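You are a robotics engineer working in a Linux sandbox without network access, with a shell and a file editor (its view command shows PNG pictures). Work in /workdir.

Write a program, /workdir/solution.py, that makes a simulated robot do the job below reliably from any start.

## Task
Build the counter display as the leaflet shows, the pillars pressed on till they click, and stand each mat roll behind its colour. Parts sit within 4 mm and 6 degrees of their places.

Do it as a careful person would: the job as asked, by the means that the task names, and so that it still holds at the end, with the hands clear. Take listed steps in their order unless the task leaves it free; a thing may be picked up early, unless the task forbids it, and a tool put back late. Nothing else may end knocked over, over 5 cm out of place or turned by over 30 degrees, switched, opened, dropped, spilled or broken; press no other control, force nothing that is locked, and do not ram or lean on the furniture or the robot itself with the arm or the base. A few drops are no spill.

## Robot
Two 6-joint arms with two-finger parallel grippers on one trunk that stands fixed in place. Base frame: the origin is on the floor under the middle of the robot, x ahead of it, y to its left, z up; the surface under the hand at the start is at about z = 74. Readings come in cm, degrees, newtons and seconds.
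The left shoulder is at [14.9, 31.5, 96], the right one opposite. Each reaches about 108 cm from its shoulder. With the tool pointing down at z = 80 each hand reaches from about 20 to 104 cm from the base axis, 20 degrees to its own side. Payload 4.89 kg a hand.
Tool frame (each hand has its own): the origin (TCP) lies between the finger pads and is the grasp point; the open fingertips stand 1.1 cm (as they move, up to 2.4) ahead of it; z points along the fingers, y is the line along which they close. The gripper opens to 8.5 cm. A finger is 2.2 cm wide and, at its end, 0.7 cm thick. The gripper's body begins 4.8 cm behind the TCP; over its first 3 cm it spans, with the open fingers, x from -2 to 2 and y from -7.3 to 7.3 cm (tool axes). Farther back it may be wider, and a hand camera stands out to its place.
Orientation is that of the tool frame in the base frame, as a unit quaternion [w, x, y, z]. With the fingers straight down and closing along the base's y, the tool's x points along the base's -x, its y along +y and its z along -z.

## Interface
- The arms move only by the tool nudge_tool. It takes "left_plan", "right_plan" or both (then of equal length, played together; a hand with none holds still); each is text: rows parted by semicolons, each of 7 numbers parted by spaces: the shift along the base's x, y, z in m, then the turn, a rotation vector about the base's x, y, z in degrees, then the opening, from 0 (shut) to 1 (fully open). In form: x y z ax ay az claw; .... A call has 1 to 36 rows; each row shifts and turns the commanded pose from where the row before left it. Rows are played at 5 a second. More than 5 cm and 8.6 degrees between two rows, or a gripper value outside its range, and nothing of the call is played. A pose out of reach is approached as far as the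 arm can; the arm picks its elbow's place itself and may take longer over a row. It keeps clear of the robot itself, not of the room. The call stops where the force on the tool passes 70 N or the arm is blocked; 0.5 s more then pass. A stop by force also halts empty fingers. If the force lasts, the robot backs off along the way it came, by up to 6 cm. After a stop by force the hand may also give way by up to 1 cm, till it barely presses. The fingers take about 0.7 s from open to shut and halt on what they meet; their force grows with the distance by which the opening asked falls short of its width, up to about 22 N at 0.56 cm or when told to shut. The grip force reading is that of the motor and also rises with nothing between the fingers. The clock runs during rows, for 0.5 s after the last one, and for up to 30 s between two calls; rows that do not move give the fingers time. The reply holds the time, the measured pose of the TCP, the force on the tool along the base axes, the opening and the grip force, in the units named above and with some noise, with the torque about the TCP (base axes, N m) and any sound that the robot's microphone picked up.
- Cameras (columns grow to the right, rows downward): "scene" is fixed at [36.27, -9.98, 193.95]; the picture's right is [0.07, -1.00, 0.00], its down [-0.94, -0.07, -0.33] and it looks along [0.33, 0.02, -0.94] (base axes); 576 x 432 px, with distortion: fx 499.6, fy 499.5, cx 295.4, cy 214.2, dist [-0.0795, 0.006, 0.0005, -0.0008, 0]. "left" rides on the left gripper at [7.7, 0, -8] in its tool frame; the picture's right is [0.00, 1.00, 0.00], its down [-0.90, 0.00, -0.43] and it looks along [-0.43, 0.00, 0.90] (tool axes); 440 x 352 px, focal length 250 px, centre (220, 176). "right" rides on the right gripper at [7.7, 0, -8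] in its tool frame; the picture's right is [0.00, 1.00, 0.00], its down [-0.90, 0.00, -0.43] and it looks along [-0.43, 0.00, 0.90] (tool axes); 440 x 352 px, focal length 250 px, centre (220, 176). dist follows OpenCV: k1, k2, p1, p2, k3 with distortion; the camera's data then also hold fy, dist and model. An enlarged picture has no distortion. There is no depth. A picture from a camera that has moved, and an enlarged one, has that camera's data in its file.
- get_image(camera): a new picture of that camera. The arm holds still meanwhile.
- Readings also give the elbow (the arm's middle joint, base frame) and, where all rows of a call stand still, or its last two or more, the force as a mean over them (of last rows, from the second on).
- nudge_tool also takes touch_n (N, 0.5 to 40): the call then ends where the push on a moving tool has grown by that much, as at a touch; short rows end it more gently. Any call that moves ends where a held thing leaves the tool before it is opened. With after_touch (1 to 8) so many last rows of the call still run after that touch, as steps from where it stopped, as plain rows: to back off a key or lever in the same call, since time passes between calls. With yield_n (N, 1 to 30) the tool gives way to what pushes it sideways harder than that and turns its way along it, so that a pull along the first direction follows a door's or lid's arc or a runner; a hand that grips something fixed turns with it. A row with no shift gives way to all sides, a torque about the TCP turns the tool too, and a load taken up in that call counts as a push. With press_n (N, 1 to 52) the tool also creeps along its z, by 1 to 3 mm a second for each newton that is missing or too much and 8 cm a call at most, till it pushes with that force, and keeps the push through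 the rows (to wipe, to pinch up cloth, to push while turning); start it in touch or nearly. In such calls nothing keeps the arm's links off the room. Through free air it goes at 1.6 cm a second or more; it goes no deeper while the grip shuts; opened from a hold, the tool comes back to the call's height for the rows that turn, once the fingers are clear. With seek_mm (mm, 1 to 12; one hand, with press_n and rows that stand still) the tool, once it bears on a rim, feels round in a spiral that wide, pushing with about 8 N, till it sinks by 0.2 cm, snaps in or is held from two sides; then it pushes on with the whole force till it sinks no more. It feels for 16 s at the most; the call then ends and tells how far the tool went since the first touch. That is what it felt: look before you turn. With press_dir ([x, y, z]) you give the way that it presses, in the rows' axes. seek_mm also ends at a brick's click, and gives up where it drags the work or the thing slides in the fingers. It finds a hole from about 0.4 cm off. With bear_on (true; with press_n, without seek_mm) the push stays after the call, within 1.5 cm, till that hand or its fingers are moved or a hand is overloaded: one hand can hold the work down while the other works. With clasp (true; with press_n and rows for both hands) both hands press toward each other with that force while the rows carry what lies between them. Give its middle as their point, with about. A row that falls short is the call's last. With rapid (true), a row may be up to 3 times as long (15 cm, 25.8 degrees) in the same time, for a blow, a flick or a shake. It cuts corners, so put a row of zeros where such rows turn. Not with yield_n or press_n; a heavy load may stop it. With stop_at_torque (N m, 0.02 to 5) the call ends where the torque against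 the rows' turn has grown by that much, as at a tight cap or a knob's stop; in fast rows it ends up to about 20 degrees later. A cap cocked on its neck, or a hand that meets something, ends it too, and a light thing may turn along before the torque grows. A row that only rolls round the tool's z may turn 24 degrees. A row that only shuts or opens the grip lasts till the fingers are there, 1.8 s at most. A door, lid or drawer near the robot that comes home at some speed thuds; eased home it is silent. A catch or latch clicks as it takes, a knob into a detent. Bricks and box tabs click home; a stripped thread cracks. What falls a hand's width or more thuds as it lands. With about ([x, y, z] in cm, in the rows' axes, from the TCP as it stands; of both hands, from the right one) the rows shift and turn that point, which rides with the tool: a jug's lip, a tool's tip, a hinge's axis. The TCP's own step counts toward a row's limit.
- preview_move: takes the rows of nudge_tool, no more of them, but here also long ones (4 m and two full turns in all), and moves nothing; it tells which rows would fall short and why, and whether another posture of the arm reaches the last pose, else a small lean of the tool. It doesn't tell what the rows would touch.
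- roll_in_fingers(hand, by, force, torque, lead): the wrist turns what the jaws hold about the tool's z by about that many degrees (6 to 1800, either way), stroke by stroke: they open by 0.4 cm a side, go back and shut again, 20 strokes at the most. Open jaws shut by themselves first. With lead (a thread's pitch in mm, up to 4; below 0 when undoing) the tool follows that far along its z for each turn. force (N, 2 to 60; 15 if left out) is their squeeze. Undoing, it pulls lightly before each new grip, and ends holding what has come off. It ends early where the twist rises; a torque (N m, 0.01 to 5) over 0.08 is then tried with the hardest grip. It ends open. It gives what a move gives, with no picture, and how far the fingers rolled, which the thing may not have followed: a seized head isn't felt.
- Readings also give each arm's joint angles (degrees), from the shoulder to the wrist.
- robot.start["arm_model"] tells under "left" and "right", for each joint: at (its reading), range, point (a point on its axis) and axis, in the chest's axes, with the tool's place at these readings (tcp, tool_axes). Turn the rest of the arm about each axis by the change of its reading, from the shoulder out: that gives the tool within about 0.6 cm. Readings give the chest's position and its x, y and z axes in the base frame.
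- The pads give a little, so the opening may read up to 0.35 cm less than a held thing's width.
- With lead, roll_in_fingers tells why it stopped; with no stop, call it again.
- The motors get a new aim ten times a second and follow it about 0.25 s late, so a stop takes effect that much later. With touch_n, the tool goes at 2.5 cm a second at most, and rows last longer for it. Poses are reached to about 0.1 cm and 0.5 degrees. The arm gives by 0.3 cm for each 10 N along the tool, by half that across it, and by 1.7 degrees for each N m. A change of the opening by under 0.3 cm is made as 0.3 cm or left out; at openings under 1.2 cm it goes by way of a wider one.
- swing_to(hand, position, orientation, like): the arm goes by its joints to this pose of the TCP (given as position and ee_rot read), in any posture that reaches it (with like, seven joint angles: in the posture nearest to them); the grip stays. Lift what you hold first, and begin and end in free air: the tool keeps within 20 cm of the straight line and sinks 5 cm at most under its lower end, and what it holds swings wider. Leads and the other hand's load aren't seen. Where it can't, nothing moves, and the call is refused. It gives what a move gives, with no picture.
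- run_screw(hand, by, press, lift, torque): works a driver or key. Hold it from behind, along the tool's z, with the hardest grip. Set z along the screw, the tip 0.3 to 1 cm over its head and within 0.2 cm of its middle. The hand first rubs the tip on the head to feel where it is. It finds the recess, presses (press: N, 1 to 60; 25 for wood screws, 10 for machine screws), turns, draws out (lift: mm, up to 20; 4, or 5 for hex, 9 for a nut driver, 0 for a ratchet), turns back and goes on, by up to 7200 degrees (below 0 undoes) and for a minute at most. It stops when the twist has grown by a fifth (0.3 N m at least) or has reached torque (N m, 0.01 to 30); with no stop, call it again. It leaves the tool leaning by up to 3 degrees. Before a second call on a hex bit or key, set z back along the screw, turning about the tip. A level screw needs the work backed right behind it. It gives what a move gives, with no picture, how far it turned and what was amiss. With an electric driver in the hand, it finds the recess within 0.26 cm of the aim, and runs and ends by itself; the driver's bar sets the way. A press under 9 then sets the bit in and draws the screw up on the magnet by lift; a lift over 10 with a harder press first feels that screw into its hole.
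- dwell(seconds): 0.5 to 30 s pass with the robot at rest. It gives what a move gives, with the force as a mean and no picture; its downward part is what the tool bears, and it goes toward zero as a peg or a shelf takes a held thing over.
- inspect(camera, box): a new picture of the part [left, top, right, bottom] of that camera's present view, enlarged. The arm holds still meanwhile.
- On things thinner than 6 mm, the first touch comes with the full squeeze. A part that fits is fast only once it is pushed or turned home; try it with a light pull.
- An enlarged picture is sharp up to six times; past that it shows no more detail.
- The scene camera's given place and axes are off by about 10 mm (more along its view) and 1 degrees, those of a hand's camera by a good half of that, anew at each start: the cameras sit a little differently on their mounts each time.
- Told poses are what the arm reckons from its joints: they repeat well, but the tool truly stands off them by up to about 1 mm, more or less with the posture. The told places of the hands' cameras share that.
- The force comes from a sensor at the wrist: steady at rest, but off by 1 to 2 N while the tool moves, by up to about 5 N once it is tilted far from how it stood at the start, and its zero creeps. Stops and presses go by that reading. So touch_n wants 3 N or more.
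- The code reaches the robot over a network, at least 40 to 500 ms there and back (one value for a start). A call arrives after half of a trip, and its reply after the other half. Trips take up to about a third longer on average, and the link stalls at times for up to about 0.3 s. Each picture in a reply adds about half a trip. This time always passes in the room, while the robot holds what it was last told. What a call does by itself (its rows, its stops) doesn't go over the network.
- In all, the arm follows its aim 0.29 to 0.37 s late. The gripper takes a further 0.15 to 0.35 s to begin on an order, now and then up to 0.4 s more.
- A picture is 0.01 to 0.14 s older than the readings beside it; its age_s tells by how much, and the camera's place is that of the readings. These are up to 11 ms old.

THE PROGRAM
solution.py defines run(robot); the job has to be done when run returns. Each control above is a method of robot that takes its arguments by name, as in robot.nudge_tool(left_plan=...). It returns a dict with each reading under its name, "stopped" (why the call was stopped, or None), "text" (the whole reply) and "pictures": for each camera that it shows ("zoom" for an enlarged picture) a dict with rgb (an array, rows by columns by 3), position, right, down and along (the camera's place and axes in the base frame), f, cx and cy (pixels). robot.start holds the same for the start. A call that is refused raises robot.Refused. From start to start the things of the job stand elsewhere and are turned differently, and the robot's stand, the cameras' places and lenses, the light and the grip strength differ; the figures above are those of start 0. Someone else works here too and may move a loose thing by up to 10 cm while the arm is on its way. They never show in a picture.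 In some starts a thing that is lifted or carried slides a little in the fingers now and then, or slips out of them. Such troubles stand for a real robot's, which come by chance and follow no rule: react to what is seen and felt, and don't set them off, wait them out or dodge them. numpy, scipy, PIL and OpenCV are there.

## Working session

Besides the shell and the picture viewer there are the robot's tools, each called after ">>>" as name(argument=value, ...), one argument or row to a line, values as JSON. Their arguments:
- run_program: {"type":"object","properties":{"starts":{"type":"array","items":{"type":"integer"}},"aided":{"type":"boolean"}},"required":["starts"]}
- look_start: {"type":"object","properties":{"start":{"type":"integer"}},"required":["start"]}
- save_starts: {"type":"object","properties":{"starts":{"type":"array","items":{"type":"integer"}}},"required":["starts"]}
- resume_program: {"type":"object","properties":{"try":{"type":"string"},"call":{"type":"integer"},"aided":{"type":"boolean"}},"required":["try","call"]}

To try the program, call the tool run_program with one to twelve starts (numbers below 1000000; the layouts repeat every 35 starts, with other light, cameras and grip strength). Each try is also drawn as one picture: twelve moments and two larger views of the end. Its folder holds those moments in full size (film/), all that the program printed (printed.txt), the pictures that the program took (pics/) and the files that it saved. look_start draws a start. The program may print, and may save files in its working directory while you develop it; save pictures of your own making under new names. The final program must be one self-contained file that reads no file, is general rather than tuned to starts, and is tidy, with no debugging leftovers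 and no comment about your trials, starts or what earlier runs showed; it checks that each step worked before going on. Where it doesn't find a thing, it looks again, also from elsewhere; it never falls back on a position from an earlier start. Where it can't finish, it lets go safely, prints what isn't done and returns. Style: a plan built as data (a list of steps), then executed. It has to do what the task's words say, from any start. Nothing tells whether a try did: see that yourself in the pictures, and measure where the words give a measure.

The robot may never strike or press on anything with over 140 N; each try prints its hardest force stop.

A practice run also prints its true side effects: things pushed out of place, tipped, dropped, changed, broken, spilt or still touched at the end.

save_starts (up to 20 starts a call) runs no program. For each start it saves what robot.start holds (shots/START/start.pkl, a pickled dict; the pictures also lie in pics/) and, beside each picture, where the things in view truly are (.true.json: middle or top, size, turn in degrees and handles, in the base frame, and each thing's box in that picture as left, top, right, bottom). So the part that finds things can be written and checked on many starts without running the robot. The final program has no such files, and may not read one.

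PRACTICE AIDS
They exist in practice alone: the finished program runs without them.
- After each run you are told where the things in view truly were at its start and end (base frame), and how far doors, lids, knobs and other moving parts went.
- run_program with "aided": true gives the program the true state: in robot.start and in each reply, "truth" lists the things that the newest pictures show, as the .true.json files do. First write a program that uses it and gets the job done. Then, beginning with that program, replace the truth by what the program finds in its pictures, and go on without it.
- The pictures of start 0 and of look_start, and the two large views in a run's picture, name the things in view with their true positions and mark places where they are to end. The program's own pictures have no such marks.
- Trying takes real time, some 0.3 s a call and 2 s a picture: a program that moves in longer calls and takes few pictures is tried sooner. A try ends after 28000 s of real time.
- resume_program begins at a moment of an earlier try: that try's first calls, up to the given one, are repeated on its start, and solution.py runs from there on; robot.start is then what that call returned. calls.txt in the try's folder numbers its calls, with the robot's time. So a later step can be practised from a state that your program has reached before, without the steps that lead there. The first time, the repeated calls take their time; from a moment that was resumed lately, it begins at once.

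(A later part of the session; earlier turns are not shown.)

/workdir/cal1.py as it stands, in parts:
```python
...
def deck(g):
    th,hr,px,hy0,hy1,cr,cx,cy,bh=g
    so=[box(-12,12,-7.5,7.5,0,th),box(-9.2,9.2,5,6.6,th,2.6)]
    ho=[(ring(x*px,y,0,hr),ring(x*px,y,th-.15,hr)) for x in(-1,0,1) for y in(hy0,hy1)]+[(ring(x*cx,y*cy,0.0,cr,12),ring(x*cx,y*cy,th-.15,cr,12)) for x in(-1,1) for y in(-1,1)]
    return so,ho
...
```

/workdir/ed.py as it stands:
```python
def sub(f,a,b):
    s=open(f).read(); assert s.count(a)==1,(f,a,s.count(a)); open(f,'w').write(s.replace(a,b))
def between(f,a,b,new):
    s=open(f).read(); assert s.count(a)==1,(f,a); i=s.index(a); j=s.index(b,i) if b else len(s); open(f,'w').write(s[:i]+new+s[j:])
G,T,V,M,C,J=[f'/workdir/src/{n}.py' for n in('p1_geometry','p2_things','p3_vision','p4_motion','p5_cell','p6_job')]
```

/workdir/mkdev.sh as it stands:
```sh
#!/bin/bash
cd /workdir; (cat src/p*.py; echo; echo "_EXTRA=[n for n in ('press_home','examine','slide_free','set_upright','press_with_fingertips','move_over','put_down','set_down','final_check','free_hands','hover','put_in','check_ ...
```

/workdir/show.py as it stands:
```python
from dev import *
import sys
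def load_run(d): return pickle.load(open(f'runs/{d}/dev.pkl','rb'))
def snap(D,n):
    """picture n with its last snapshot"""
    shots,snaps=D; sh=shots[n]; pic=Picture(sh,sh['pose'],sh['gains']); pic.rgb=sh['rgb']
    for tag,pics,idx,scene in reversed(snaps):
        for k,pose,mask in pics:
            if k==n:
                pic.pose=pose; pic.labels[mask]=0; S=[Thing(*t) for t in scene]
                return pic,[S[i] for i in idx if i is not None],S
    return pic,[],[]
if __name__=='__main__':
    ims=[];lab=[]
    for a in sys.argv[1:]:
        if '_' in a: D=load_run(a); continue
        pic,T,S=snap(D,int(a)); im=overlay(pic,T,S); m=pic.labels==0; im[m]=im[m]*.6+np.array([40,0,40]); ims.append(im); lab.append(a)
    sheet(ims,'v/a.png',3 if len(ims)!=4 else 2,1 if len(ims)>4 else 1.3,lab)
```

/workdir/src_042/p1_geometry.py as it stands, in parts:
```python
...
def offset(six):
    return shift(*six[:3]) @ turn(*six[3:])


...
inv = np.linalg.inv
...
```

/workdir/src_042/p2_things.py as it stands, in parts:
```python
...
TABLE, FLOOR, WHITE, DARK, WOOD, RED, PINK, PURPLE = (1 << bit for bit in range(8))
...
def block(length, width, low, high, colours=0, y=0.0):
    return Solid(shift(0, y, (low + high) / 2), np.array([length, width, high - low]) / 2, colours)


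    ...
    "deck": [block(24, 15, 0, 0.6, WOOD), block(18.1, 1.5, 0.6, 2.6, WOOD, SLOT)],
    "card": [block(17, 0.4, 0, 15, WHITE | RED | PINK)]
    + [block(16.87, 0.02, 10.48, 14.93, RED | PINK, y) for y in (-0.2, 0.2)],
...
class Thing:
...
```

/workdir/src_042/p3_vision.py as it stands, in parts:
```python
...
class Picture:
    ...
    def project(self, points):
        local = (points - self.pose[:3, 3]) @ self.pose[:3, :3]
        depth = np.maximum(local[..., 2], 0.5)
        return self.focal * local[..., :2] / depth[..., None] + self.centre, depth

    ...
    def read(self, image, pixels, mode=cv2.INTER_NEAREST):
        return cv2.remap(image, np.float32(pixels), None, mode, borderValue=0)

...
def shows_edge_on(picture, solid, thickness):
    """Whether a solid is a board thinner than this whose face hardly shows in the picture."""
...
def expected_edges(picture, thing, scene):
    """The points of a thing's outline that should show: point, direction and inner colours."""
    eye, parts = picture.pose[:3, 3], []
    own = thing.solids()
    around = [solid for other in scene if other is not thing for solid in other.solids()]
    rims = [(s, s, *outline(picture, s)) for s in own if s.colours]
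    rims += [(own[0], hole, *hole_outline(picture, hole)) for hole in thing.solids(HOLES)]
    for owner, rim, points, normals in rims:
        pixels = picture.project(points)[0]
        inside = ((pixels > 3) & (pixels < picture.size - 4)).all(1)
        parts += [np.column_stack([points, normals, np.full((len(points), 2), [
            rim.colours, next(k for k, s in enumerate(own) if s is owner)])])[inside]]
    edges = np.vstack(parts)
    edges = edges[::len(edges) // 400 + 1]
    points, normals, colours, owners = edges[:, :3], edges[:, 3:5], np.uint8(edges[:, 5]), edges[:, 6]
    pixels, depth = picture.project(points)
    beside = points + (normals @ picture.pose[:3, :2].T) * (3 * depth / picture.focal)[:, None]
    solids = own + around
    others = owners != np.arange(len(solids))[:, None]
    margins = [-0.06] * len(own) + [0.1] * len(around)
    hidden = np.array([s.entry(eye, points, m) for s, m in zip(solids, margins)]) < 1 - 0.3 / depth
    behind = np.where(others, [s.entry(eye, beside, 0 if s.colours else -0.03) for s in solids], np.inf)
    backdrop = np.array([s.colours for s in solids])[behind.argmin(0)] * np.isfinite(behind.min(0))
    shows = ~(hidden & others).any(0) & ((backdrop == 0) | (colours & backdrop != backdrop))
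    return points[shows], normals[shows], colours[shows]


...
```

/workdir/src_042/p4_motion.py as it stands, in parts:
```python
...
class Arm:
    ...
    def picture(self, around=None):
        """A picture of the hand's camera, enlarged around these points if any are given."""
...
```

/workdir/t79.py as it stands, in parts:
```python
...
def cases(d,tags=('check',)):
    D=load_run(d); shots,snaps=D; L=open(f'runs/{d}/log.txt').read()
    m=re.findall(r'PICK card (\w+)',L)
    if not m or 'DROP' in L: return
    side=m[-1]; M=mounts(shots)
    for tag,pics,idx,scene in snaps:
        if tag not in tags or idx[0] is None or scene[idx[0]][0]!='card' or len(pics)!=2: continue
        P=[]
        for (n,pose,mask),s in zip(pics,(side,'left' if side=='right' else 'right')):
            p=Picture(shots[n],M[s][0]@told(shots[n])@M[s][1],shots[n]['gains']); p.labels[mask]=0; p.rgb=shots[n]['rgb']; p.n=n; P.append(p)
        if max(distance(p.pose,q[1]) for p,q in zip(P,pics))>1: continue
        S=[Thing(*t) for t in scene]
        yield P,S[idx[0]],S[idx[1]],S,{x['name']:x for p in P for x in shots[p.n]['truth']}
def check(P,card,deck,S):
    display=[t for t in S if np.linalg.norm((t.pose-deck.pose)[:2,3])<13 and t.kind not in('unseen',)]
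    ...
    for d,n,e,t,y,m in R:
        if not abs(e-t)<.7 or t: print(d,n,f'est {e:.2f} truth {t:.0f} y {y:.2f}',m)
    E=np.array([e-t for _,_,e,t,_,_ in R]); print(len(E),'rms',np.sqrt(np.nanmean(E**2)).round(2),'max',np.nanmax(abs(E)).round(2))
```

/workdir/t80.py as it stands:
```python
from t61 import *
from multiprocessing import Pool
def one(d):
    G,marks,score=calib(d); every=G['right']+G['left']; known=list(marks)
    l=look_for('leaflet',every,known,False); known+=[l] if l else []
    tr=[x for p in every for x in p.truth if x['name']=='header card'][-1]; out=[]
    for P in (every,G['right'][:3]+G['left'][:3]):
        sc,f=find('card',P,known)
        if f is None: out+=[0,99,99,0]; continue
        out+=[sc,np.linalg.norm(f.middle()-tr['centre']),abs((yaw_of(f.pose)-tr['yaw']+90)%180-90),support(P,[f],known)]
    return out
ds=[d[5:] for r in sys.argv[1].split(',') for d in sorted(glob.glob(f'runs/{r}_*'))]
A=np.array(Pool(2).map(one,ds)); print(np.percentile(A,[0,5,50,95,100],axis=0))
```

```bash
cd /workdir && sed -n '/STEP the header/,$p' runs/042_start141/log.txt | cut -c1-230; python3 show.py 042_start141 $(sed -n '/STEP the header/,$p' runs/042_start141/log.txt | grep sight | sed -n 2p | sed -E 's/.*pic ([0-9]+).*/\1/' | awk '{print $1, $1+1}')
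```

```text
 496.9 #223 STEP the header card in its slot
 501.8 #224   PICK card left grip 25 tilt 55 at [101.94 22.30 75.60] cost 8.4
 508.6 #226    settle card True pic 57 moved [.27 .20 0] sup 0.74 err [.20 .10 0] yaw -0.3 tilt 0.0/0
 513.2 #228    . l 5 None   p [102.22, 23.23, 89.36] F [1.3, -1.0, 2.0] gap 5.99
 534.6 #236   sight True pic 58 inhand [-.06 -.02 .02] [.06 -.05 -.05] sup 0.66 carrier [-.04 .03] 0.12 sup 0.94 err [-.10 -.12 .05] yaw 0.2 tilt 0.3/0 | err [-.08 -.09 0] yaw 0.0
 537.4 #239   sight True pic 60 inhand [-.15 0 -.09] [-.02 .03 -.03] sup 0.76 carrier [.24 .03] 0.09 sup 0.85 err [-.07 -.11 .23] yaw -0.2 tilt 0.3/0 | err [.17 -.06 0] yaw 0.1
 539.7 #242   sight True pic 62 inhand [.03 0 .02] [.03 -.06 -.03] sup 0.73 carrier [.01 0] 0.01 sup 0.84 err [-.11 -.13 .22] yaw 0.3 tilt 0.3/0 | err [.17 -.06 0] yaw 0.1
 543.6 #244   . l 6    p [91.04, -5.19, 98.46] F [1.6, -0.6, 3.6] gap 0.4
 545.0 #247   sight True pic 64 inhand [.02 0 -.01] [0 .05 0] sup 0.68 carrier [-.10 .01] -0.08 sup 0.92 err [-.13 -.07 .09] yaw 0.2 tilt 0.1/0 | err [.07 -.05 0] yaw 0.1
 548.9 #249   . l 6    p [91.03, -5.1, 98.46] F [1.4, -0.6, 3.8] gap 0.4
 550.4 #252   sight True pic 66 inhand [.01 0 0] [-.03 .03 .03] sup 0.68 carrier [.01 -.01] -0.03 sup 0.90 err [-.09 -.07 .10] yaw 0.2 tilt 0.0/0 | err [.08 -.05 0] yaw 0.0
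 555.5 #255   . l 6    p [91.26, -5.32, 98.48] F [1.3, -0.5, 3.3] gap 0.4
 557.0 #258   sight True pic 68 inhand [-.02 0 .01] [.01 .08 -.05] sup 0.72 carrier [.08 0] 0.04 sup 0.93 err [-.08 -.12 .13] yaw 0.2 tilt 0.1/0 | err [.16 -.05 0] yaw 0.1
 559.3 #261   sight True pic 70 inhand [-.01 0 -.01] [.01 -.09 .03] sup 0.69 carrier [-.02 -.05] 0.08 sup 0.89 err [-.07 -.14 .19] yaw -0.3 tilt 0.0/0 | err [.14 -.10 0] yaw 0.2
 565.1 #264   . l 6    p [90.76, -5.12, 96.47] F [1.8, -0.5, 3.0] gap 0.4
 565.1 #266   sight True pic 72 inhand [-.08 .01 .02] [-.02 .03 .11] sup 0.66 carrier [.05 .07] -0.01 sup 0.74 err [-.06 -.09 .23] yaw 0.2 tilt 0.2/0 | err [.19 -.03 0] yaw 0.1
 573.0 #271   CHECK pic 74 lean [-3.03 -.34] sup 0.46 carrier 0.94 err [-.04 -.06 0] yaw 0.2 tilt 0.0/0
 583.5 #278    CHECK pic 76 lean [-.30 -.28] sup 0.53 carrier 0.94 err [.11 -.13 0] yaw 0.2 tilt 0.0/0
 583.5 #278  set_upright -> 
 630.8 #293  LOCATE True base* 0.68 pill* 0.39 pill* 0.17 pill* 0.22 pill* 0.38 deck* 0.93 purp* 0.64 pink* 0.70 purp* 0.63 red * 0.73 pink* 0.66 red * 0.72 card* 0.71 leaf 0.80 roll 0.97
 630.8 #293 free_hands -> 
 638.1 #294 FINAL card 0.11/0 deck 0.00/0 pill 0.05/0 pill 0.06/0 pill 0.06/0 pill 0.10/0 roll 0.05/0 roll 0.08/0 roll 0.09/0 roll 0.10/0 roll 0.11/0 roll 0.18/0
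 638.1 #294 END real 563s cpu 86s pics 84
```

View /workdir/v/a.png

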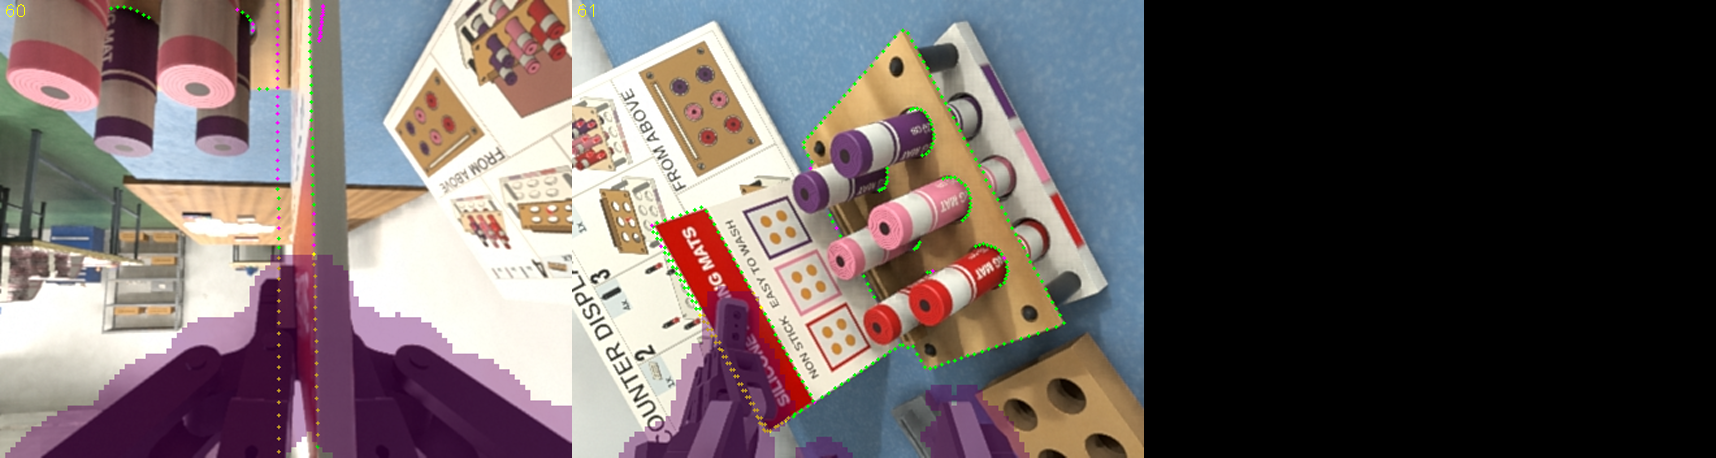

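```bash
cd /workdir && R=038,039,040,041,042; echo current; python3 t79.py $R | tail -8; python3 t81.py $R; python3 - <<'E'
from ed import *
sub(T,"block(17, 0.4, 0, 15, WHITE | RED | PINK)","block(17, 0.4, 0, 15, WHITE | DARK | RED | PINK)")
E
echo dark; python3 t79.py $R | tail -8; python3 t81.py $R; cp src_042/*.py src/; python3 - <<'E'
from ed import *
sub(V,"""        pixels = picture.project(points)[0]
        inside = ((pixels > 3) & (pixels < picture.size - 4)).all(1)
""","""        pixels, depth = picture.project(points)
        inside = ((pixels > 3) & (pixels < picture.size - 4)).all(1)
        if shows_edge_on(picture, rim, 0.5):
            inside &= points[:, 2] > rim.pose[2, 3] + 7
""")
E
echo top; python3 t79.py $R | tail -8; python3 t81.py $R; cp src_042/*.py src/
```

```text
current
038_start80 76 est 3.05 truth 3 y 0.42 
038_start80 78 est -1.73 truth -2 y -0.19 
039_start83 63 est 1.54 truth 2 y 0.21 
039_start84 67 est -2.15 truth -2 y -0.29 
041_start94 95 est 1.94 truth 2 y 0.19 
042_start123 56 est 2.98 truth 3 y 0.33 
042_start128 59 est 3.06 truth 3 y 0.44 
66 rms 0.19 max 0.69
173 rms [0.06 0.08 0.06] max [0.16 0.29 0.23] own [0.   0.27 0.77] watch [0.52 0.68 0.82] ok 1.0
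[('038_start72', 53, array([-0.16, -0.27, -0.19])), ('042_start141', 60, array([ 0.04, -0.23,  0.22])), ('042_start141', 62, array([ 0.05, -0.29,  0.22])), ('042_start141', 68, array([ 0.05, -0.24,  0.13])), ('042_start141', 70, array([ 0.04, -0.22,  0.2 ])), ('042_start141', 72, array([ 0.04, -0.27,  0.23]))]
dark
038_start80 76 est 3.05 truth 3 y 0.42 
038_start80 78 est -1.73 truth -2 y -0.19 
039_start83 63 est 1.55 truth 2 y 0.21 
039_start84 67 est -2.15 truth -2 y -0.29 
041_start94 95 est 2.03 truth 2 y 0.19 
042_start123 56 est 3.08 truth 3 y 0.33 
042_start128 59 est 3.06 truth 3 y 0.44 
66 rms 0.18 max 0.53
173 rms [0.06 0.06 0.04] max [0.15 0.23 0.14] own [0.12 0.31 0.78] watch [0.52 0.65 0.8 ] ok 1.0
[('041_start112', 54, array([ 0.03, -0.23,  0.12]))]
top
039_start83 63 est nan truth 0 y 0.00 the display is not where it was
039_start84 67 est -2.01 truth -2 y -0.29 
041_start94 95 est 1.98 truth 2 y 0.19 
042_start123 56 est 2.72 truth 3 y 0.33 
042_start128 59 est 2.70 truth 3 y 0.44 
042_start140 64 est -0.86 truth 0 y 0.02 
042_start141 76 est -0.73 truth 0 y 0.06 
66 rms 0.27 max 0.86
173 rms [0.06 0.05 0.04] max [0.18 0.17 0.13] own [0. 0. 0.] watch [0.52 0.68 0.83] ok 1.0
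[]
```

```bash
cd /workdir && python3 - <<'E'
s=open('t79.py').read()
s=s.replace("""        S=[Thing(*t) for t in scene]
        yield P,S[idx[0]],S[idx[1]],S,{x['name']:x for p in P for x in shots[p.n]['truth']}
""","""        rng=np.random.default_rng(P[0].n)
        for rep in range(3):
            S=[Thing(*t) for t in scene]; Q=[copy(p) for p in P]; deck=S[idx[1]]
            if rep:
                mv=deck.pose@offset(rng.normal(0,[.1,.1,0,0,0,.2]))@inv(deck.pose); c=deck.pose[:2,3].copy()
                for t in S:
                    if np.linalg.norm(t.pose[:2,3]-c)<13 and t.kind!='unseen' and (tag=='check' or t.kind!='card'): t.pose=mv@t.pose
                for p in Q: p.pose=p.pose@offset(rng.normal(0,[.05]*3+[.1]*3))
            yield Q,S[idx[0]],S[idx[1]],S,{x['name']:x for p in P for x in shots[p.n]['truth']}
""").replace("if not abs(e-t)<.7 or t:","if not abs(e-t)<1:")
open('t79.py','w').write(s)
s=open('t81.py').read().replace(">.22])",">.24][:8])"); open('t81.py','w').write(s)
E
cat > v.sh <<'X'
R=038,039,040,041,042
t(){ echo "== $1"; python3 t79.py $R | tail -7; python3 t81.py $R; cp src_042/*.py src/; }
dark(){ python3 -c "
from ed import *
sub(T,'block(17, 0.4, 0, 15, WHITE | RED | PINK)','block(17, 0.4, 0, 15, WHITE | DARK | RED | PINK)')"; }
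near(){ python3 -c "
from ed import *
sub(V,'''        pixels = picture.project(points)[0]
        inside = ((pixels > 3) & (pixels < picture.size - 4)).all(1)
''','''        pixels, depth = picture.project(points)
        inside = ((pixels > 3) & (pixels < picture.size - 4)).all(1)
        if shows_edge_on(picture, rim, 0.5):
            inside &= $1
''')"; }
X
source v.sh; t cur; dark; t dark; dark; near "depth > 7"; t dark+far;  dark; near "points[:, 2] > rim.pose[2, 3] + 7"; t dark+top
```

```text
== cur
039_start83 63 est nan truth 0 y 0.00 the display is not where it was
042_start141 74 est -2.76 truth -0 y -0.06 
042_start141 76 est -2.15 truth 0 y 0.06 
198 rms 0.34 max 2.76
519 rms [0.06 0.07 0.06] max [0.18 0.33 0.32] own [0.   0.26 0.76] watch [0.44 0.67 0.82] ok 1.0
[('038_start72', 53, array([-0.16, -0.27, -0.19])), ('041_start114', 56, array([ 0.15,  0.28, -0.28])), ('041_start119', 57, array([ 0.17,  0.33, -0.32])), ('042_start141', 60, array([ 0.05, -0.24,  0.21])), ('042_start141', 62, array([ 0.05, -0.29,  0.22])), ('042_start141', 62, array([ 0.04, -0.25,  0.18])), ('042_start141', 64, array([ 0.01, -0.29,  0.25])), ('042_start141', 64, array([ 0.03, -0.28,  0.22]))]
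== dark
039_start83 63 est nan truth 0 y 0.00 the display is not where it was
041_start94 93 est 1.46 truth 0 y 0.07 
198 rms 0.24 max 1.46
519 rms [0.06 0.06 0.05] max [0.18 0.35 0.32] own [0.   0.25 0.78] watch [0.44 0.65 0.8 ] ok 1.0
[('041_start114', 56, array([ 0.15,  0.27, -0.27])), ('041_start119', 57, array([ 0.17,  0.35, -0.32]))]
== dark+far
039_start83 63 est nan truth 0 y 0.00 the display is not where it was
041_start94 93 est 1.46 truth 0 y 0.07 
198 rms 0.25 max 1.46
Still running in the background as job /tmp/bash_jobs.1000/f6abee668710 (pid 13944).
```

```bash
cd /workdir && tail -14 /tmp/bash_jobs.1000/f6abee668710/stdout | cut -c1-400; grep -A3 "CHECK pic 63" runs/039_start83/log.txt | cut -c1-300; python3 show.py 039_start83 63 64
```

```text
041_start94 93 est 1.46 truth 0 y 0.07 
198 rms 0.25 max 1.46
519 rms [0.06 0.07 0.06] max [0.22 0.33 0.31] own [0.   0.   0.12] watch [0.44 0.65 0.8 ] ok 1.0
[('040_start105', 58, array([0.02, 0.25, 0.24])), ('040_start105', 58, array([0.05, 0.25, 0.24])), ('040_start111', 52, array([-0.08, -0.29, -0.1 ])), ('040_start111', 52, array([-0.07, -0.29, -0.12])), ('040_start111', 52, array([-0.08, -0.28, -0.08])), ('041_start114', 56, array([ 0.16,  0.28, -0.28])), ('041_start114', 58, array([ 0.13,  0.33, -0.19])), ('041_start119', 57, array([ 0.14,  0.31,
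== dark+top
039_start83 63 est 0.86 truth 2 y 0.21 
039_start83 63 est -1.16 truth 2 y 0.21 
039_start85 55 est 1.69 truth -0 y -0.02 
040_start110 69 est -1.07 truth -0 y -0.04 
042_start141 76 est -1.01 truth 0 y 0.06 
042_start141 76 est -1.41 truth 0 y 0.06 
198 rms 0.53 max 3.18
519 rms [0.06 0.06 0.05] max [0.21 0.31 0.31] own [0. 0. 0.] watch [0.44 0.66 0.8 ] ok 1.0
[('041_start114', 56, array([ 0.16,  0.28, -0.28])), ('041_start119', 57, array([ 0.14,  0.31, -0.31]))]
 574.7 #249   CHECK pic 63 lean [.11 -.74] sup 0.74 carrier 0.72 err [.10 .23 0] yaw 0.4 tilt 0.0/2
 574.7 #249  set_upright -> 
 622.5 #264  LOCATE True base* 0.65 pill* 0.14 pill* 0.20 pill* 0.45 pill* 0.41 deck* 0.84 red * 0.50 red * 0.73 pink* 0.55 pink* 0.65 purp* 0.72 purp* 0.63 card* 0.60 leaf 0.80 roll 0.97
 622.5 #264 free_hands -> 
```

View /workdir/v/a.png

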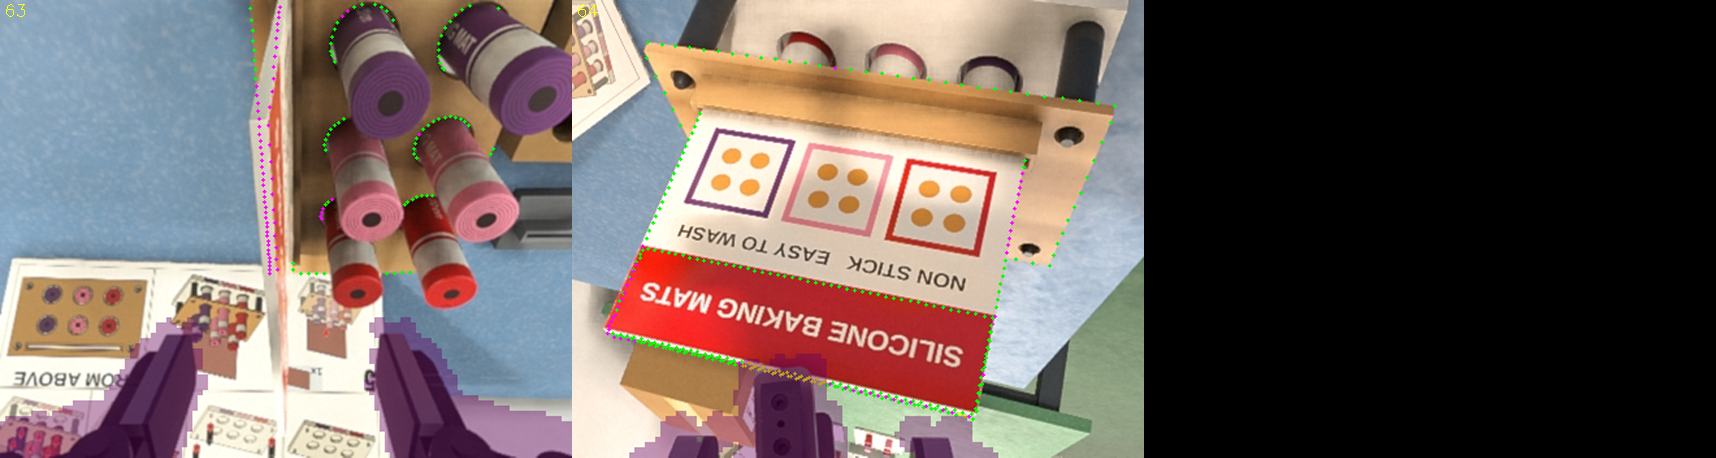

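```bash
cd /workdir && source v.sh && dark && python3 t80.py 039,040,041 && ./mkdev.sh && diff -r src src_042
```

```text
[[0.21 0.01 0.   0.36 0.34 0.03 0.03 0.5 ]
 [0.3  0.03 0.04 0.46 0.36 0.04 0.13 0.58]
 [0.4  0.09 0.33 0.55 0.44 0.1  0.29 0.62]
 [0.44 0.24 0.7  0.61 0.51 0.23 0.63 0.7 ]
 [0.49 0.28 0.77 0.66 0.55 0.29 0.73 0.74]]
diff -r src/p2_things.py src_042/p2_things.py
95c95
<     "card": [block(17, 0.4, 0, 15, WHITE | DARK | RED | PINK)]
---
>     "card": [block(17, 0.4, 0, 15, WHITE | RED | PINK)]
```

>>> run_program(
  starts=[141,83,142,143,144,145,146,147,148,149,150,151],
  aided=true,
)

```text
start 141: the program ran to its end; ended at 626 s after 268 calls; force stops 0; side effects: none; picture: runs/043_start141/film.png
truly, at the start (base frame, cm): display base middle [85.3, -6.6, 75.5], turned -83.0 degrees; mat roll middle [86.0, 19.9, 82.1], turned 76.0 degrees; mat roll middle [82.1, 12.7, 82.1], turned 126.0 degrees; header card middle [102.0, 22.4, 83.1], turned -93.0 degrees; mat roll middle [78.8, 23.9, 82.1], turned -74.0 degrees; mat roll middle [87.6, 14.3, 82.1], turned 176.0 degrees; hole deck middle [88.1, -35.9, 75.3], turned 19.0 degrees; mat roll middle [84.4, 25.5, 82.1], turned -24.0 degrees; mat roll middle [80.5, 18.3, 82.1], turned 26.0 degrees; pillar middle [68.6, -20.8, 75.0], turned -139.0 degrees; pillar middle [66.2, -28.1, 77.5], turned -81.0 degrees; pillar middle [70.2, -30.1, 77.5], turned -71.0 degrees; pillar middle [68.9, -40.1, 77.5], turned -72.0 degrees
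truly, at the end (base frame, cm): display base middle [85.3, -6.6, 75.5], turned -83.0 degrees; mat roll middle [80.4, -1.5, 82.7], turned 38.0 degrees; mat roll middle [86.2, -0.6, 82.7], turned 103.0 degrees; header card middle [90.9, -6.0, 90.1], turned -83.0 degrees; mat roll middle [86.9, -6.6, 82.7], turned -82.0 degrees; mat roll middle [81.2, -7.2, 82.7], turned -162.0 degrees; hole deck middle [85.3, -6.7, 83.3], turned -83.0 degrees; mat roll middle [87.4, -12.2, 82.7], turned 73.0 degrees; mat roll middle [81.8, -13.0, 82.7], turned 18.0 degrees; pillar middle [80.9, -17.7, 79.6], turned 143.0 degrees; pillar middle [89.7, 4.4, 79.6], turned -60.0 degrees; pillar middle [92.2, -16.2, 79.6], turned -64.0 degrees; pillar middle [78.4, 3.0, 79.6], turned -35.0 degrees
The display is built.

start 83: the program ran to its end; ended at 617 s after 262 calls; force stops 0; side effects: none; picture: runs/043_start83/film.png
truly, at the start (base frame, cm): display base middle [85.5, 5.1, 75.5], turned -176.0 degrees; mat roll middle [84.8, 27.3, 82.1], turned 63.0 degrees; mat roll middle [79.3, 21.2, 82.1], turned 113.0 degrees; header card middle [96.4, 32.2, 83.1], turned -82.0 degrees; mat roll middle [78.7, 32.7, 82.1], turned -87.0 degrees; mat roll middle [85.1, 21.5, 82.1], turned 163.0 degrees; hole deck middle [89.8, -26.6, 75.3], turned -117.0 degrees; mat roll middle [84.4, 33.1, 82.1], turned -37.0 degrees; mat roll middle [79.0, 27.0, 82.1], turned 13.0 degrees; pillar middle [73.9, -8.7, 77.5], turned -78.0 degrees; pillar middle [67.6, -16.6, 77.5], turned -103.0 degrees; pillar middle [73.3, -22.1, 75.0], turned -92.0 degrees; pillar middle [66.4, -26.8, 77.5], turned -65.0 degrees
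truly, at the end (base frame, cm): display base middle [85.4, 5.1, 75.5], turned -176.0 degrees; mat roll middle [90.7, 9.8, 82.7], turned 142.0 degrees; mat roll middle [91.4, 4.0, 82.7], turned 58.0 degrees; header card middle [85.8, -0.5, 90.1], turned 4.0 degrees; mat roll middle [85.1, 9.5, 82.7], turned -83.0 degrees; mat roll middle [85.5, 3.6, 82.7], turned 152.0 degrees; hole deck middle [85.4, 5.2, 83.3], turned -176.0 degrees; mat roll middle [79.3, 9.0, 82.7], turned -77.0 degrees; mat roll middle [79.6, 3.2, 82.7], turned -12.0 degrees; pillar middle [95.4, 11.6, 79.6], turned -58.0 degrees; pillar middle [74.6, 10.0, 79.6], turned -84.0 degrees; pillar middle [75.5, -1.4, 79.6], turned -162.0 degrees; pillar middle [96.2, 0.2, 79.6], turned -46.0 degrees
The display is built.

start 142: the program ran to its end; ended at 576 s after 258 calls; force stops 0; side effects: none; picture: runs/043_start142/film.png
truly, at the start (base frame, cm): display base middle [79.9, -3.4, 75.5], turned 177.0 degrees; mat roll middle [86.6, 26.5, 82.1], turned 70.0 degrees; mat roll middle [81.8, 19.8, 82.1], turned 120.0 degrees; header card middle [104.3, 24.0, 83.1], turned -92.0 degrees; mat roll middle [79.9, 31.2, 82.1], turned -80.0 degrees; mat roll middle [87.5, 20.8, 82.1], turned 170.0 degrees; hole deck middle [91.8, -26.8, 75.3], turned 91.0 degrees; mat roll middle [85.6, 32.2, 82.1], turned -30.0 degrees; mat roll middle [80.8, 25.5, 82.1], turned 20.0 degrees; pillar middle [71.2, -17.7, 75.0], turned 129.0 degrees; pillar middle [76.4, -29.7, 77.5], turned -123.0 degrees; pillar middle [79.4, -34.6, 77.5], turned -92.0 degrees; pillar middle [66.7, -25.1, 77.5], turned -90.0 degrees; roll holder middle [83.7, 26.0, 75.6], turned -80.0 degrees
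truly, at the end (base frame, cm): display base middle [79.8, -3.5, 75.5], turned 178.0 degrees; mat roll middle [85.8, 0.4, 82.7], turned 52.0 degrees; mat roll middle [85.4, -5.3, 82.7], turned 46.0 degrees; header card middle [79.6, -9.2, 90.1], turned -2.0 degrees; mat roll middle [80.0, 0.6, 82.7], turned -98.0 degrees; mat roll middle [79.7, -5.1, 82.7], turned 152.0 degrees; hole deck middle [79.8, -3.5, 83.3], turned 178.0 degrees; mat roll middle [74.2, 0.9, 82.7], turned -78.0 degrees; mat roll middle [73.9, -4.9, 82.7], turned -12.0 degrees; pillar middle [69.2, -8.7, 79.6], turned -167.0 degrees; pillar middle [90.0, -9.6, 79.6], turned -110.0 degrees; pillar middle [69.7, 2.6, 79.6], turned -64.0 degrees; pillar middle [90.5, 1.8, 79.6], turned -62.0 degrees
The display is built.

start 143: the program ran to its end; ended at 565 s after 255 calls; force stops 0; side effects: none; picture: runs/043_start143/film.png
truly, at the start (base frame, cm): display base middle [82.8, -5.4, 75.5], turned 42.0 degrees; mat roll middle [75.5, 25.1, 82.1], turned 42.0 degrees; mat roll middle [68.2, 21.3, 82.1], turned 92.0 degrees; header card middle [99.6, 22.1, 83.1], turned -114.0 degrees; mat roll middle [71.7, 32.4, 82.1], turned -108.0 degrees; mat roll middle [73.7, 19.6, 82.1], turned 142.0 degrees; hole deck middle [83.9, -34.5, 75.3], turned -36.0 degrees; mat roll middle [77.2, 30.6, 82.1], turned -58.0 degrees; mat roll middle [70.0, 26.8, 82.1], turned -8.0 degrees; pillar middle [64.0, -10.4, 77.5], turned -86.0 degrees; pillar middle [63.5, -19.8, 77.5], turned -69.0 degrees; pillar middle [66.0, -29.1, 77.5], turned -64.0 degrees; pillar middle [67.0, -35.0, 77.5], turned -80.0 degrees; roll holder middle [72.7, 26.0, 75.6], turned -108.0 degrees
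truly, at the end (base frame, cm): display base middle [82.7, -5.4, 75.5], turned 42.0 degrees; mat roll middle [77.4, -8.0, 82.7], turned 39.0 degrees; mat roll middle [81.2, -12.4, 82.7], turned 74.0 degrees; header card middle [79.0, -1.0, 90.1], turned -138.0 degrees; mat roll middle [81.7, -4.1, 82.7], turned -111.0 degrees; mat roll middle [85.6, -8.5, 82.7], turned 139.0 degrees; hole deck middle [82.8, -5.3, 83.3], turned 42.0 degrees; mat roll middle [86.0, -0.2, 82.7], turned -16.0 degrees; mat roll middle [89.8, -4.7, 82.7], turned -26.0 degrees; pillar middle [94.3, -2.7, 79.6], turned -75.0 degrees; pillar middle [71.2, -8.0, 79.6], turned -73.0 degrees; pillar middle [86.7, 5.8, 79.6], turned -38.0 degrees; pillar middle [78.7, -16.6, 79.6], turned -69.0 degrees
The display is built.

start 144: the program ran to its end; ended at 574 s after 253 calls; force stops 0; side effects: none; picture: runs/043_start144/film.png
truly, at the start (base frame, cm): display base middle [81.2, -7.6, 75.5], turned 172.0 degrees; mat roll middle [78.9, 14.4, 82.1], turned 51.0 degrees; mat roll middle [72.2, 9.6, 82.1], turned 101.0 degrees; header card middle [96.1, 23.0, 83.1], turned -79.0 degrees; mat roll middle [74.1, 21.0, 82.1], turned -99.0 degrees; mat roll middle [77.9, 8.7, 82.1], turned 151.0 degrees; hole deck middle [83.1, -33.5, 75.3], turned 152.0 degrees; mat roll middle [79.8, 20.1, 82.1], turned -49.0 degrees; mat roll middle [73.2, 15.3, 82.1], turned 1.0 degrees; pillar middle [64.6, -22.0, 75.0], turned 55.0 degrees; pillar middle [66.0, -29.6, 77.5], turned -113.0 degrees; pillar middle [61.8, -29.6, 77.5], turned -99.0 degrees; pillar middle [62.1, -44.0, 77.5], turned -89.0 degrees; roll holder middle [76.0, 14.9, 75.6], turned -99.0 degrees
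truly, at the end (base frame, cm): display base middle [81.2, -7.6, 75.5], turned 172.0 degrees; mat roll middle [87.4, -4.2, 82.7], turned 133.0 degrees; mat roll middle [86.6, -9.9, 82.7], turned 78.0 degrees; header card middle [80.4, -13.3, 90.1], turned -7.0 degrees; mat roll middle [81.6, -3.4, 82.7], turned -92.0 degrees; mat roll middle [80.9, -9.2, 82.7], turned 143.0 degrees; hole deck middle [81.2, -7.6, 83.3], turned 173.0 degrees; mat roll middle [76.0, -2.8, 82.7], turned -102.0 degrees; mat roll middle [75.1, -8.5, 82.7], turned -6.0 degrees; pillar middle [70.2, -11.9, 79.6], turned -173.0 degrees; pillar middle [90.8, -14.7, 79.6], turned -105.0 degrees; pillar middle [71.7, -0.6, 79.6], turned -77.0 degrees; pillar middle [92.3, -3.4, 79.6], turned -52.0 degrees
The display is built.

start 145: the program ran to its end; ended at 605 s after 267 calls; force stops 0; side effects: none; picture: runs/043_start145/film.png
truly, at the start (base frame, cm): display base middle [82.7, 4.9, 75.5], turned 132.0 degrees; mat roll middle [81.0, 37.3, 82.1], turned 71.0 degrees; mat roll middle [76.4, 30.6, 82.1], turned 121.0 degrees; header card middle [99.1, 34.1, 83.1], turned -110.0 degrees; mat roll middle [74.3, 42.0, 82.1], turned -79.0 degrees; mat roll middle [82.1, 31.6, 82.1], turned 171.0 degrees; hole deck middle [79.1, -31.3, 75.3], turned -82.0 degrees; mat roll middle [80.0, 43.0, 82.1], turned -29.0 degrees; mat roll middle [75.3, 36.3, 82.1], turned 21.0 degrees; pillar middle [63.4, -3.7, 75.0], turned -150.0 degrees; pillar middle [68.3, -14.4, 77.5], turned -74.0 degrees; pillar middle [64.2, -22.7, 75.0], turned -171.0 degrees; pillar middle [61.9, -16.4, 77.5], turned -110.0 degrees; roll holder middle [78.2, 36.8, 75.6], turned -79.0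 degrees; card holder middle [99.1, 34.1, 75.7], turned -110.0 degrees
truly, at the end (base frame, cm): display base middle [82.5, 4.9, 75.5], turned 132.0 degrees; mat roll middle [85.2, -0.4, 82.7], turned -172.0 degrees; mat roll middle [89.4, 3.4, 82.7], turned 42.0 degrees; header card middle [78.4, 1.2, 90.1], turned 132.0 degrees; mat roll middle [81.3, 3.8, 82.7], turned -52.0 degrees; mat roll middle [85.6, 7.7, 82.7], turned 153.0 degrees; hole deck middle [82.6, 4.9, 83.3], turned 132.0 degrees; mat roll middle [81.7, 12.1, 82.7], turned -63.0 degrees; mat roll middle [77.5, 8.1, 82.7], turned 18.0 degrees; pillar middle [85.3, -6.6, 79.6], turned 162.0 degrees; pillar middle [93.7, 1.0, 79.6], turned -62.0 degrees; pillar middle [71.3, 8.8, 79.6], turned 163.0 degrees; pillar middle [79.8, 16.4, 79.6], turned -98.0 degrees
The display is built.

start 146: the program ran to its end; ended at 625 s after 257 calls; force stops 0; side effects: none; picture: runs/043_start146/film.png
truly, at the start (base frame, cm): display base middle [77.9, -10.8, 75.5], turned -168.0 degrees; mat roll middle [78.0, 11.0, 82.1], turned 35.0 degrees; mat roll middle [70.3, 8.2, 82.1], turned 85.0 degrees; header card middle [93.6, 23.4, 83.1], turned -101.0 degrees; mat roll middle [75.1, 18.7, 82.1], turned -115.0 degrees; mat roll middle [75.6, 5.8, 82.1], turned 135.0 degrees; hole deck middle [81.7, -45.1, 75.3], turned -74.0 degrees; mat roll middle [80.4, 16.3, 82.1], turned -65.0 degrees; mat roll middle [72.7, 13.4, 82.1], turned -15.0 degrees; pillar middle [62.5, -26.0, 77.5], turned -106.0 degrees; pillar middle [79.1, -25.0, 77.5], turned -78.0 degrees; pillar middle [74.7, -26.6, 77.5], turned -94.0 degrees; pillar middle [62.2, -32.1, 77.5], turned -124.0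 degrees; roll holder middle [75.4, 12.2, 75.6], turned -115.0 degrees; card holder middle [93.6, 23.4, 75.7], turned -101.0 degrees
truly, at the end (base frame, cm): display base middle [77.9, -10.8, 75.5], turned -168.0 degrees; mat roll middle [82.7, -5.5, 82.7], turned -103.0 degrees; mat roll middle [83.7, -11.1, 82.7], turned 82.0 degrees; header card middle [78.9, -16.3, 90.1], turned -168.0 degrees; mat roll middle [77.0, -6.6, 82.7], turned -133.0 degrees; mat roll middle [78.1, -12.3, 82.7], turned 117.0 degrees; hole deck middle [77.8, -10.8, 83.3], turned -168.0 degrees; mat roll middle [71.2, -7.7, 82.7], turned -83.0 degrees; mat roll middle [72.5, -13.5, 82.7], turned -34.0 degrees; pillar middle [66.5, -7.3, 79.6], turned -94.0 degrees; pillar middle [68.8, -18.5, 79.6], turned -67.0 degrees; pillar middle [89.2, -14.3, 79.6], turned -83.0 degrees; pillar middle [86.9, -3.1, 79.6], turned -97.0 degrees
The display is built.

start 147: the program ran to its end; ended at 592 s after 256 calls; force stops 0; side effects: none; picture: runs/043_start147/film.png
truly, at the start (base frame, cm): display base middle [84.8, -2.2, 75.5], turned -9.0 degrees; mat roll middle [76.2, 25.1, 82.1], turned 55.0 degrees; mat roll middle [69.9, 19.9, 82.1], turned 105.0 degrees; header card middle [91.3, 23.5, 83.1], turned -123.0 degrees; mat roll middle [71.0, 31.4, 82.1], turned -95.0 degrees; mat roll middle [75.7, 19.4, 82.1], turned 155.0 degrees; hole deck middle [87.3, -34.3, 75.3], turned -81.0 degrees; mat roll middle [76.7, 30.9, 82.1], turned -45.0 degrees; mat roll middle [70.4, 25.6, 82.1], turned 5.0 degrees; pillar middle [71.9, -14.8, 77.5], turned -72.0 degrees; pillar middle [71.2, -24.9, 75.0], turned 103.0 degrees; pillar middle [66.7, -29.6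, 77.5], turned -90.0 degrees; pillar middle [72.4, -32.6, 77.5], turned -102.0 degrees
truly, at the end (base frame, cm): display base middle [84.6, -2.2, 75.5], turned -9.0 degrees; mat roll middle [78.1, -5.3, 82.7], turned 31.0 degrees; mat roll middle [79.0, 0.3, 82.7], turned 63.0 degrees; header card middle [85.4, 3.4, 90.1], turned 171.0 degrees; mat roll middle [83.8, -6.2, 82.7], turned -119.0 degrees; mat roll middle [84.8, -0.7, 82.7], turned -34.0 degrees; hole deck middle [84.6, -2.2, 83.3], turned -9.0 degrees; mat roll middle [90.5, -1.4, 82.7], turned 51.0 degrees; mat roll middle [89.6, -7.2, 82.7], turned -19.0 degrees; pillar middle [75.2, 5.0, 79.6], turned -67.0 degrees; pillar middle [73.4, -6.2, 79.6], turned -159.0 degrees; pillar middle [95.7, 1.8, 79.6], turned -69.0 degrees; pillar middle [94.0, -9.5, 79.6], turned -96.0 degrees
The display is built.

start 148: the program ran to its end; ended at 708 s after 280 calls; force stops 0; side effects: none; picture: runs/043_start148/film.png
truly, at the start (base frame, cm): display base middle [74.4, -6.4, 75.5], turned -2.0 degrees; mat roll middle [75.4, 20.4, 82.1], turned 32.0 degrees; mat roll middle [67.6, 18.0, 82.1], turned 82.0 degrees; header card middle [94.5, 25.2, 83.1], turned -126.0 degrees; mat roll middle [73.0, 28.2, 82.1], turned -118.0 degrees; mat roll middle [72.7, 15.3, 82.1], turned 132.0 degrees; hole deck middle [83.0, -35.9, 75.3], turned 159.0 degrees; mat roll middle [78.1, 25.5, 82.1], turned -68.0 degrees; mat roll middle [70.3, 23.1, 82.1], turned -18.0 degrees; pillar middle [77.8, -17.5, 77.5], turned -110.0 degrees; pillar middle [62.2, -24.7, 77.5], turned -94.0 degrees; pillar middle [61.6, -35.5, 77.5], turned -106.0 degrees; pillar middle [61.2, -31.1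, 77.5], turned -100.0 degrees
truly, at the end (base frame, cm): display base middle [74.4, -6.4, 75.5], turned -2.0 degrees; mat roll middle [68.4, -10.4, 82.7], turned 15.0 degrees; mat roll middle [68.7, -4.4, 82.7], turned 50.0 degrees; header card middle [74.6, -0.6, 90.1], turned 178.0 degrees; mat roll middle [74.3, -10.4, 82.7], turned -150.0 degrees; mat roll middle [74.4, -4.6, 82.7], turned -20.0 degrees; hole deck middle [74.4, -6.3, 83.3], turned -2.0 degrees; mat roll middle [80.3, -4.9, 82.7], turned 139.0 degrees; mat roll middle [80.1, -10.6, 82.7], turned 25.0 degrees; pillar middle [84.6, -12.4, 79.6], turned -81.0 degrees; pillar middle [63.8, -11.7, 79.6], turned -94.0 degrees; pillar middle [64.2, -0.3, 79.6], turned -76.0 degrees
the deck on the pillars: the deck has slipped out of the fingers
The display is built.

start 149: the program ran to its end; ended at 703 s after 274 calls; force stops 0; side effects: none; picture: runs/043_start149/film.png
truly, at the start (base frame, cm): display base middle [91.1, 15.3, 75.5], turned -2.0 degrees; mat roll middle [89.9, 42.2, 82.1], turned 71.0 degrees; mat roll middle [85.3, 35.4, 82.1], turned 121.0 degrees; header card middle [103.1, 37.5, 83.1], turned -91.0 degrees; mat roll middle [83.1, 46.8, 82.1], turned -79.0 degrees; mat roll middle [91.0, 36.5, 82.1], turned 171.0 degrees; hole deck middle [93.8, -13.7, 75.3], turned 112.0 degrees; mat roll middle [88.8, 47.9, 82.1], turned -29.0 degrees; mat roll middle [84.2, 41.1, 82.1], turned 21.0 degrees; pillar middle [76.8, -0.3, 75.0], turned -152.0 degrees; pillar middle [77.7, -10.6, 77.5], turned -127.0 degrees; pillar middle [77.2, -14.8, 77.5], turned -77.0 degrees; pillar middle [78.6, -25.3, 77.5], turned -66.0 degrees
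truly, at the end (base frame, cm): display base middle [91.0, 15.3, 75.5], turned -2.0 degrees; mat roll middle [85.1, 17.2, 82.7], turned 8.0 degrees; mat roll middle [84.9, 11.4, 82.7], turned 103.0 degrees; header card middle [91.3, 21.0, 90.1], turned -2.0 degrees; mat roll middle [90.8, 11.1, 82.7], turned -112.0 degrees; mat roll middle [91.1, 16.8, 82.7], turned 79.0 degrees; hole deck middle [91.0, 15.3, 83.3], turned -2.0 degrees; mat roll middle [96.6, 10.9, 82.7], turned -17.0 degrees; mat roll middle [96.9, 16.7, 82.7], turned -72.0 degrees; pillar middle [80.4, 10.0, 79.6], turned 163.0 degrees; pillar middle [101.2, 9.3, 79.6], turned -62.0 degrees; pillar middle [80.8, 21.4, 79.6], turned -48.0 degrees; pillar middle [101.6, 20.7, 79.6], turned -38.0 degrees
The display is built.

start 150: the program ran to its end; ended at 811 s after 406 calls; force stops 0; side effects: none; picture: runs/043_start150/film.png
truly, at the start (base frame, cm): display base middle [85.3, -6.1, 75.5], turned 5.0 degrees; mat roll middle [77.6, 28.5, 82.1], turned 74.0 degrees; mat roll middle [73.4, 21.5, 82.1], turned 124.0 degrees; header card middle [92.9, 32.9, 83.1], turned -119.0 degrees; mat roll middle [70.5, 32.8, 82.1], turned -76.0 degrees; mat roll middle [79.0, 22.9, 82.1], turned 174.0 degrees; hole deck middle [84.9, -34.7, 75.3], turned 62.0 degrees; mat roll middle [76.2, 34.2, 82.1], turned -26.0 degrees; mat roll middle [71.9, 27.1, 82.1], turned 24.0 degrees; pillar middle [66.7, -14.5, 75.0], turned -165.0 degrees; pillar middle [61.3, -19.5, 77.5], turned -73.0 degrees; pillar middle [67.9, -26.1, 75.0], turned 134.0 degrees; pillar middle [61.6, -28.4, 77.5], turned -84.0 degrees
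truly, at the end (base frame, cm): display base middle [85.3, -6.1, 75.5], turned 5.0 degrees; mat roll middle [79.7, -10.7, 82.7], turned 49.0 degrees; mat roll middle [79.3, -4.9, 82.7], turned 84.0 degrees; header card middle [84.7, -0.4, 90.1], turned -175.0 degrees; mat roll middle [85.6, -10.3, 82.7], turned -102.0 degrees; mat roll middle [85.1, -4.5, 82.7], turned -106.0 degrees; hole deck middle [85.3, -6.1, 83.3], turned 5.0 degrees; mat roll middle [90.8, -4.1, 82.7], turned 54.0 degrees; mat roll middle [91.3, -9.8, 82.7], turned -31.0 degrees; pillar middle [75.4, -12.7, 79.6], turned 156.0 degrees; pillar middle [96.1, -10.9, 79.6], turned -83.0 degrees; pillar middle [74.4, -1.3, 79.6], turned -161.0 degrees
the header card in its slot: the card does not go in
The display is built.

start 151: the program ran to its end; ended at 932 s after 335 calls; force stops 0; side effects: none; picture: runs/043_start151/film.png
truly, at the start (base frame, cm): display base middle [86.7, -0.5, 75.5], turned 1.0 degrees; mat roll middle [82.2, 23.8, 82.1], turned 61.0 degrees; mat roll middle [76.6, 17.8, 82.1], turned 111.0 degrees; header card middle [102.0, 29.6, 83.1], turned -103.0 degrees; mat roll middle [76.3, 29.4, 82.1], turned -89.0 degrees; mat roll middle [82.4, 18.0, 82.1], turned 161.0 degrees; hole deck middle [94.9, -28.9, 75.3], turned 108.0 degrees; mat roll middle [82.1, 29.6, 82.1], turned -39.0 degrees; mat roll middle [76.4, 23.6, 82.1], turned 11.0 degrees; pillar middle [78.4, -15.6, 75.0], turned -178.0 degrees; pillar middle [78.5, -20.9, 77.5], turned -81.0 degrees; pillar middle [75.3, -29.5, 77.5], turned -82.0 degrees; pillar middle [76.7, -35.0, 75.0], turned -158.0 degrees; roll holder middle [79.3, 23.7, 75.6], turned -89.0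 degrees
truly, at the end (base frame, cm): display base middle [86.8, -0.5, 75.5], turned 1.0 degrees; mat roll middle [80.9, 1.1, 82.7], turned 17.0 degrees; mat roll middle [81.0, -4.8, 82.7], turned 97.0 degrees; header card middle [86.8, 5.2, 90.1], turned -179.0 degrees; mat roll middle [87.0, -4.6, 82.7], turned -118.0 degrees; mat roll middle [86.8, 1.1, 82.7], turned 72.0 degrees; hole deck middle [86.8, -0.5, 83.3], turned 1.0 degrees; mat roll middle [92.5, 1.3, 82.7], turned 52.0 degrees; mat roll middle [92.7, -4.6, 82.7], turned -33.0 degrees; pillar middle [76.3, 5.1, 79.6], turned 167.0 degrees; pillar middle [97.1, 5.3, 79.6], turned -65.0 degrees; pillar middle [97.2, -6.1, 79.6], turned -70.0 degrees; pillar middle [76.4, -6.3, 79.6], turned 178.0 degrees
pillar 2 on its stud: the pillar has slipped out of the fingers
pillar 4 on its stud: the pillar has slipped out of the fingers
the header card in its slot: the card is not where it was
The display is built.
```

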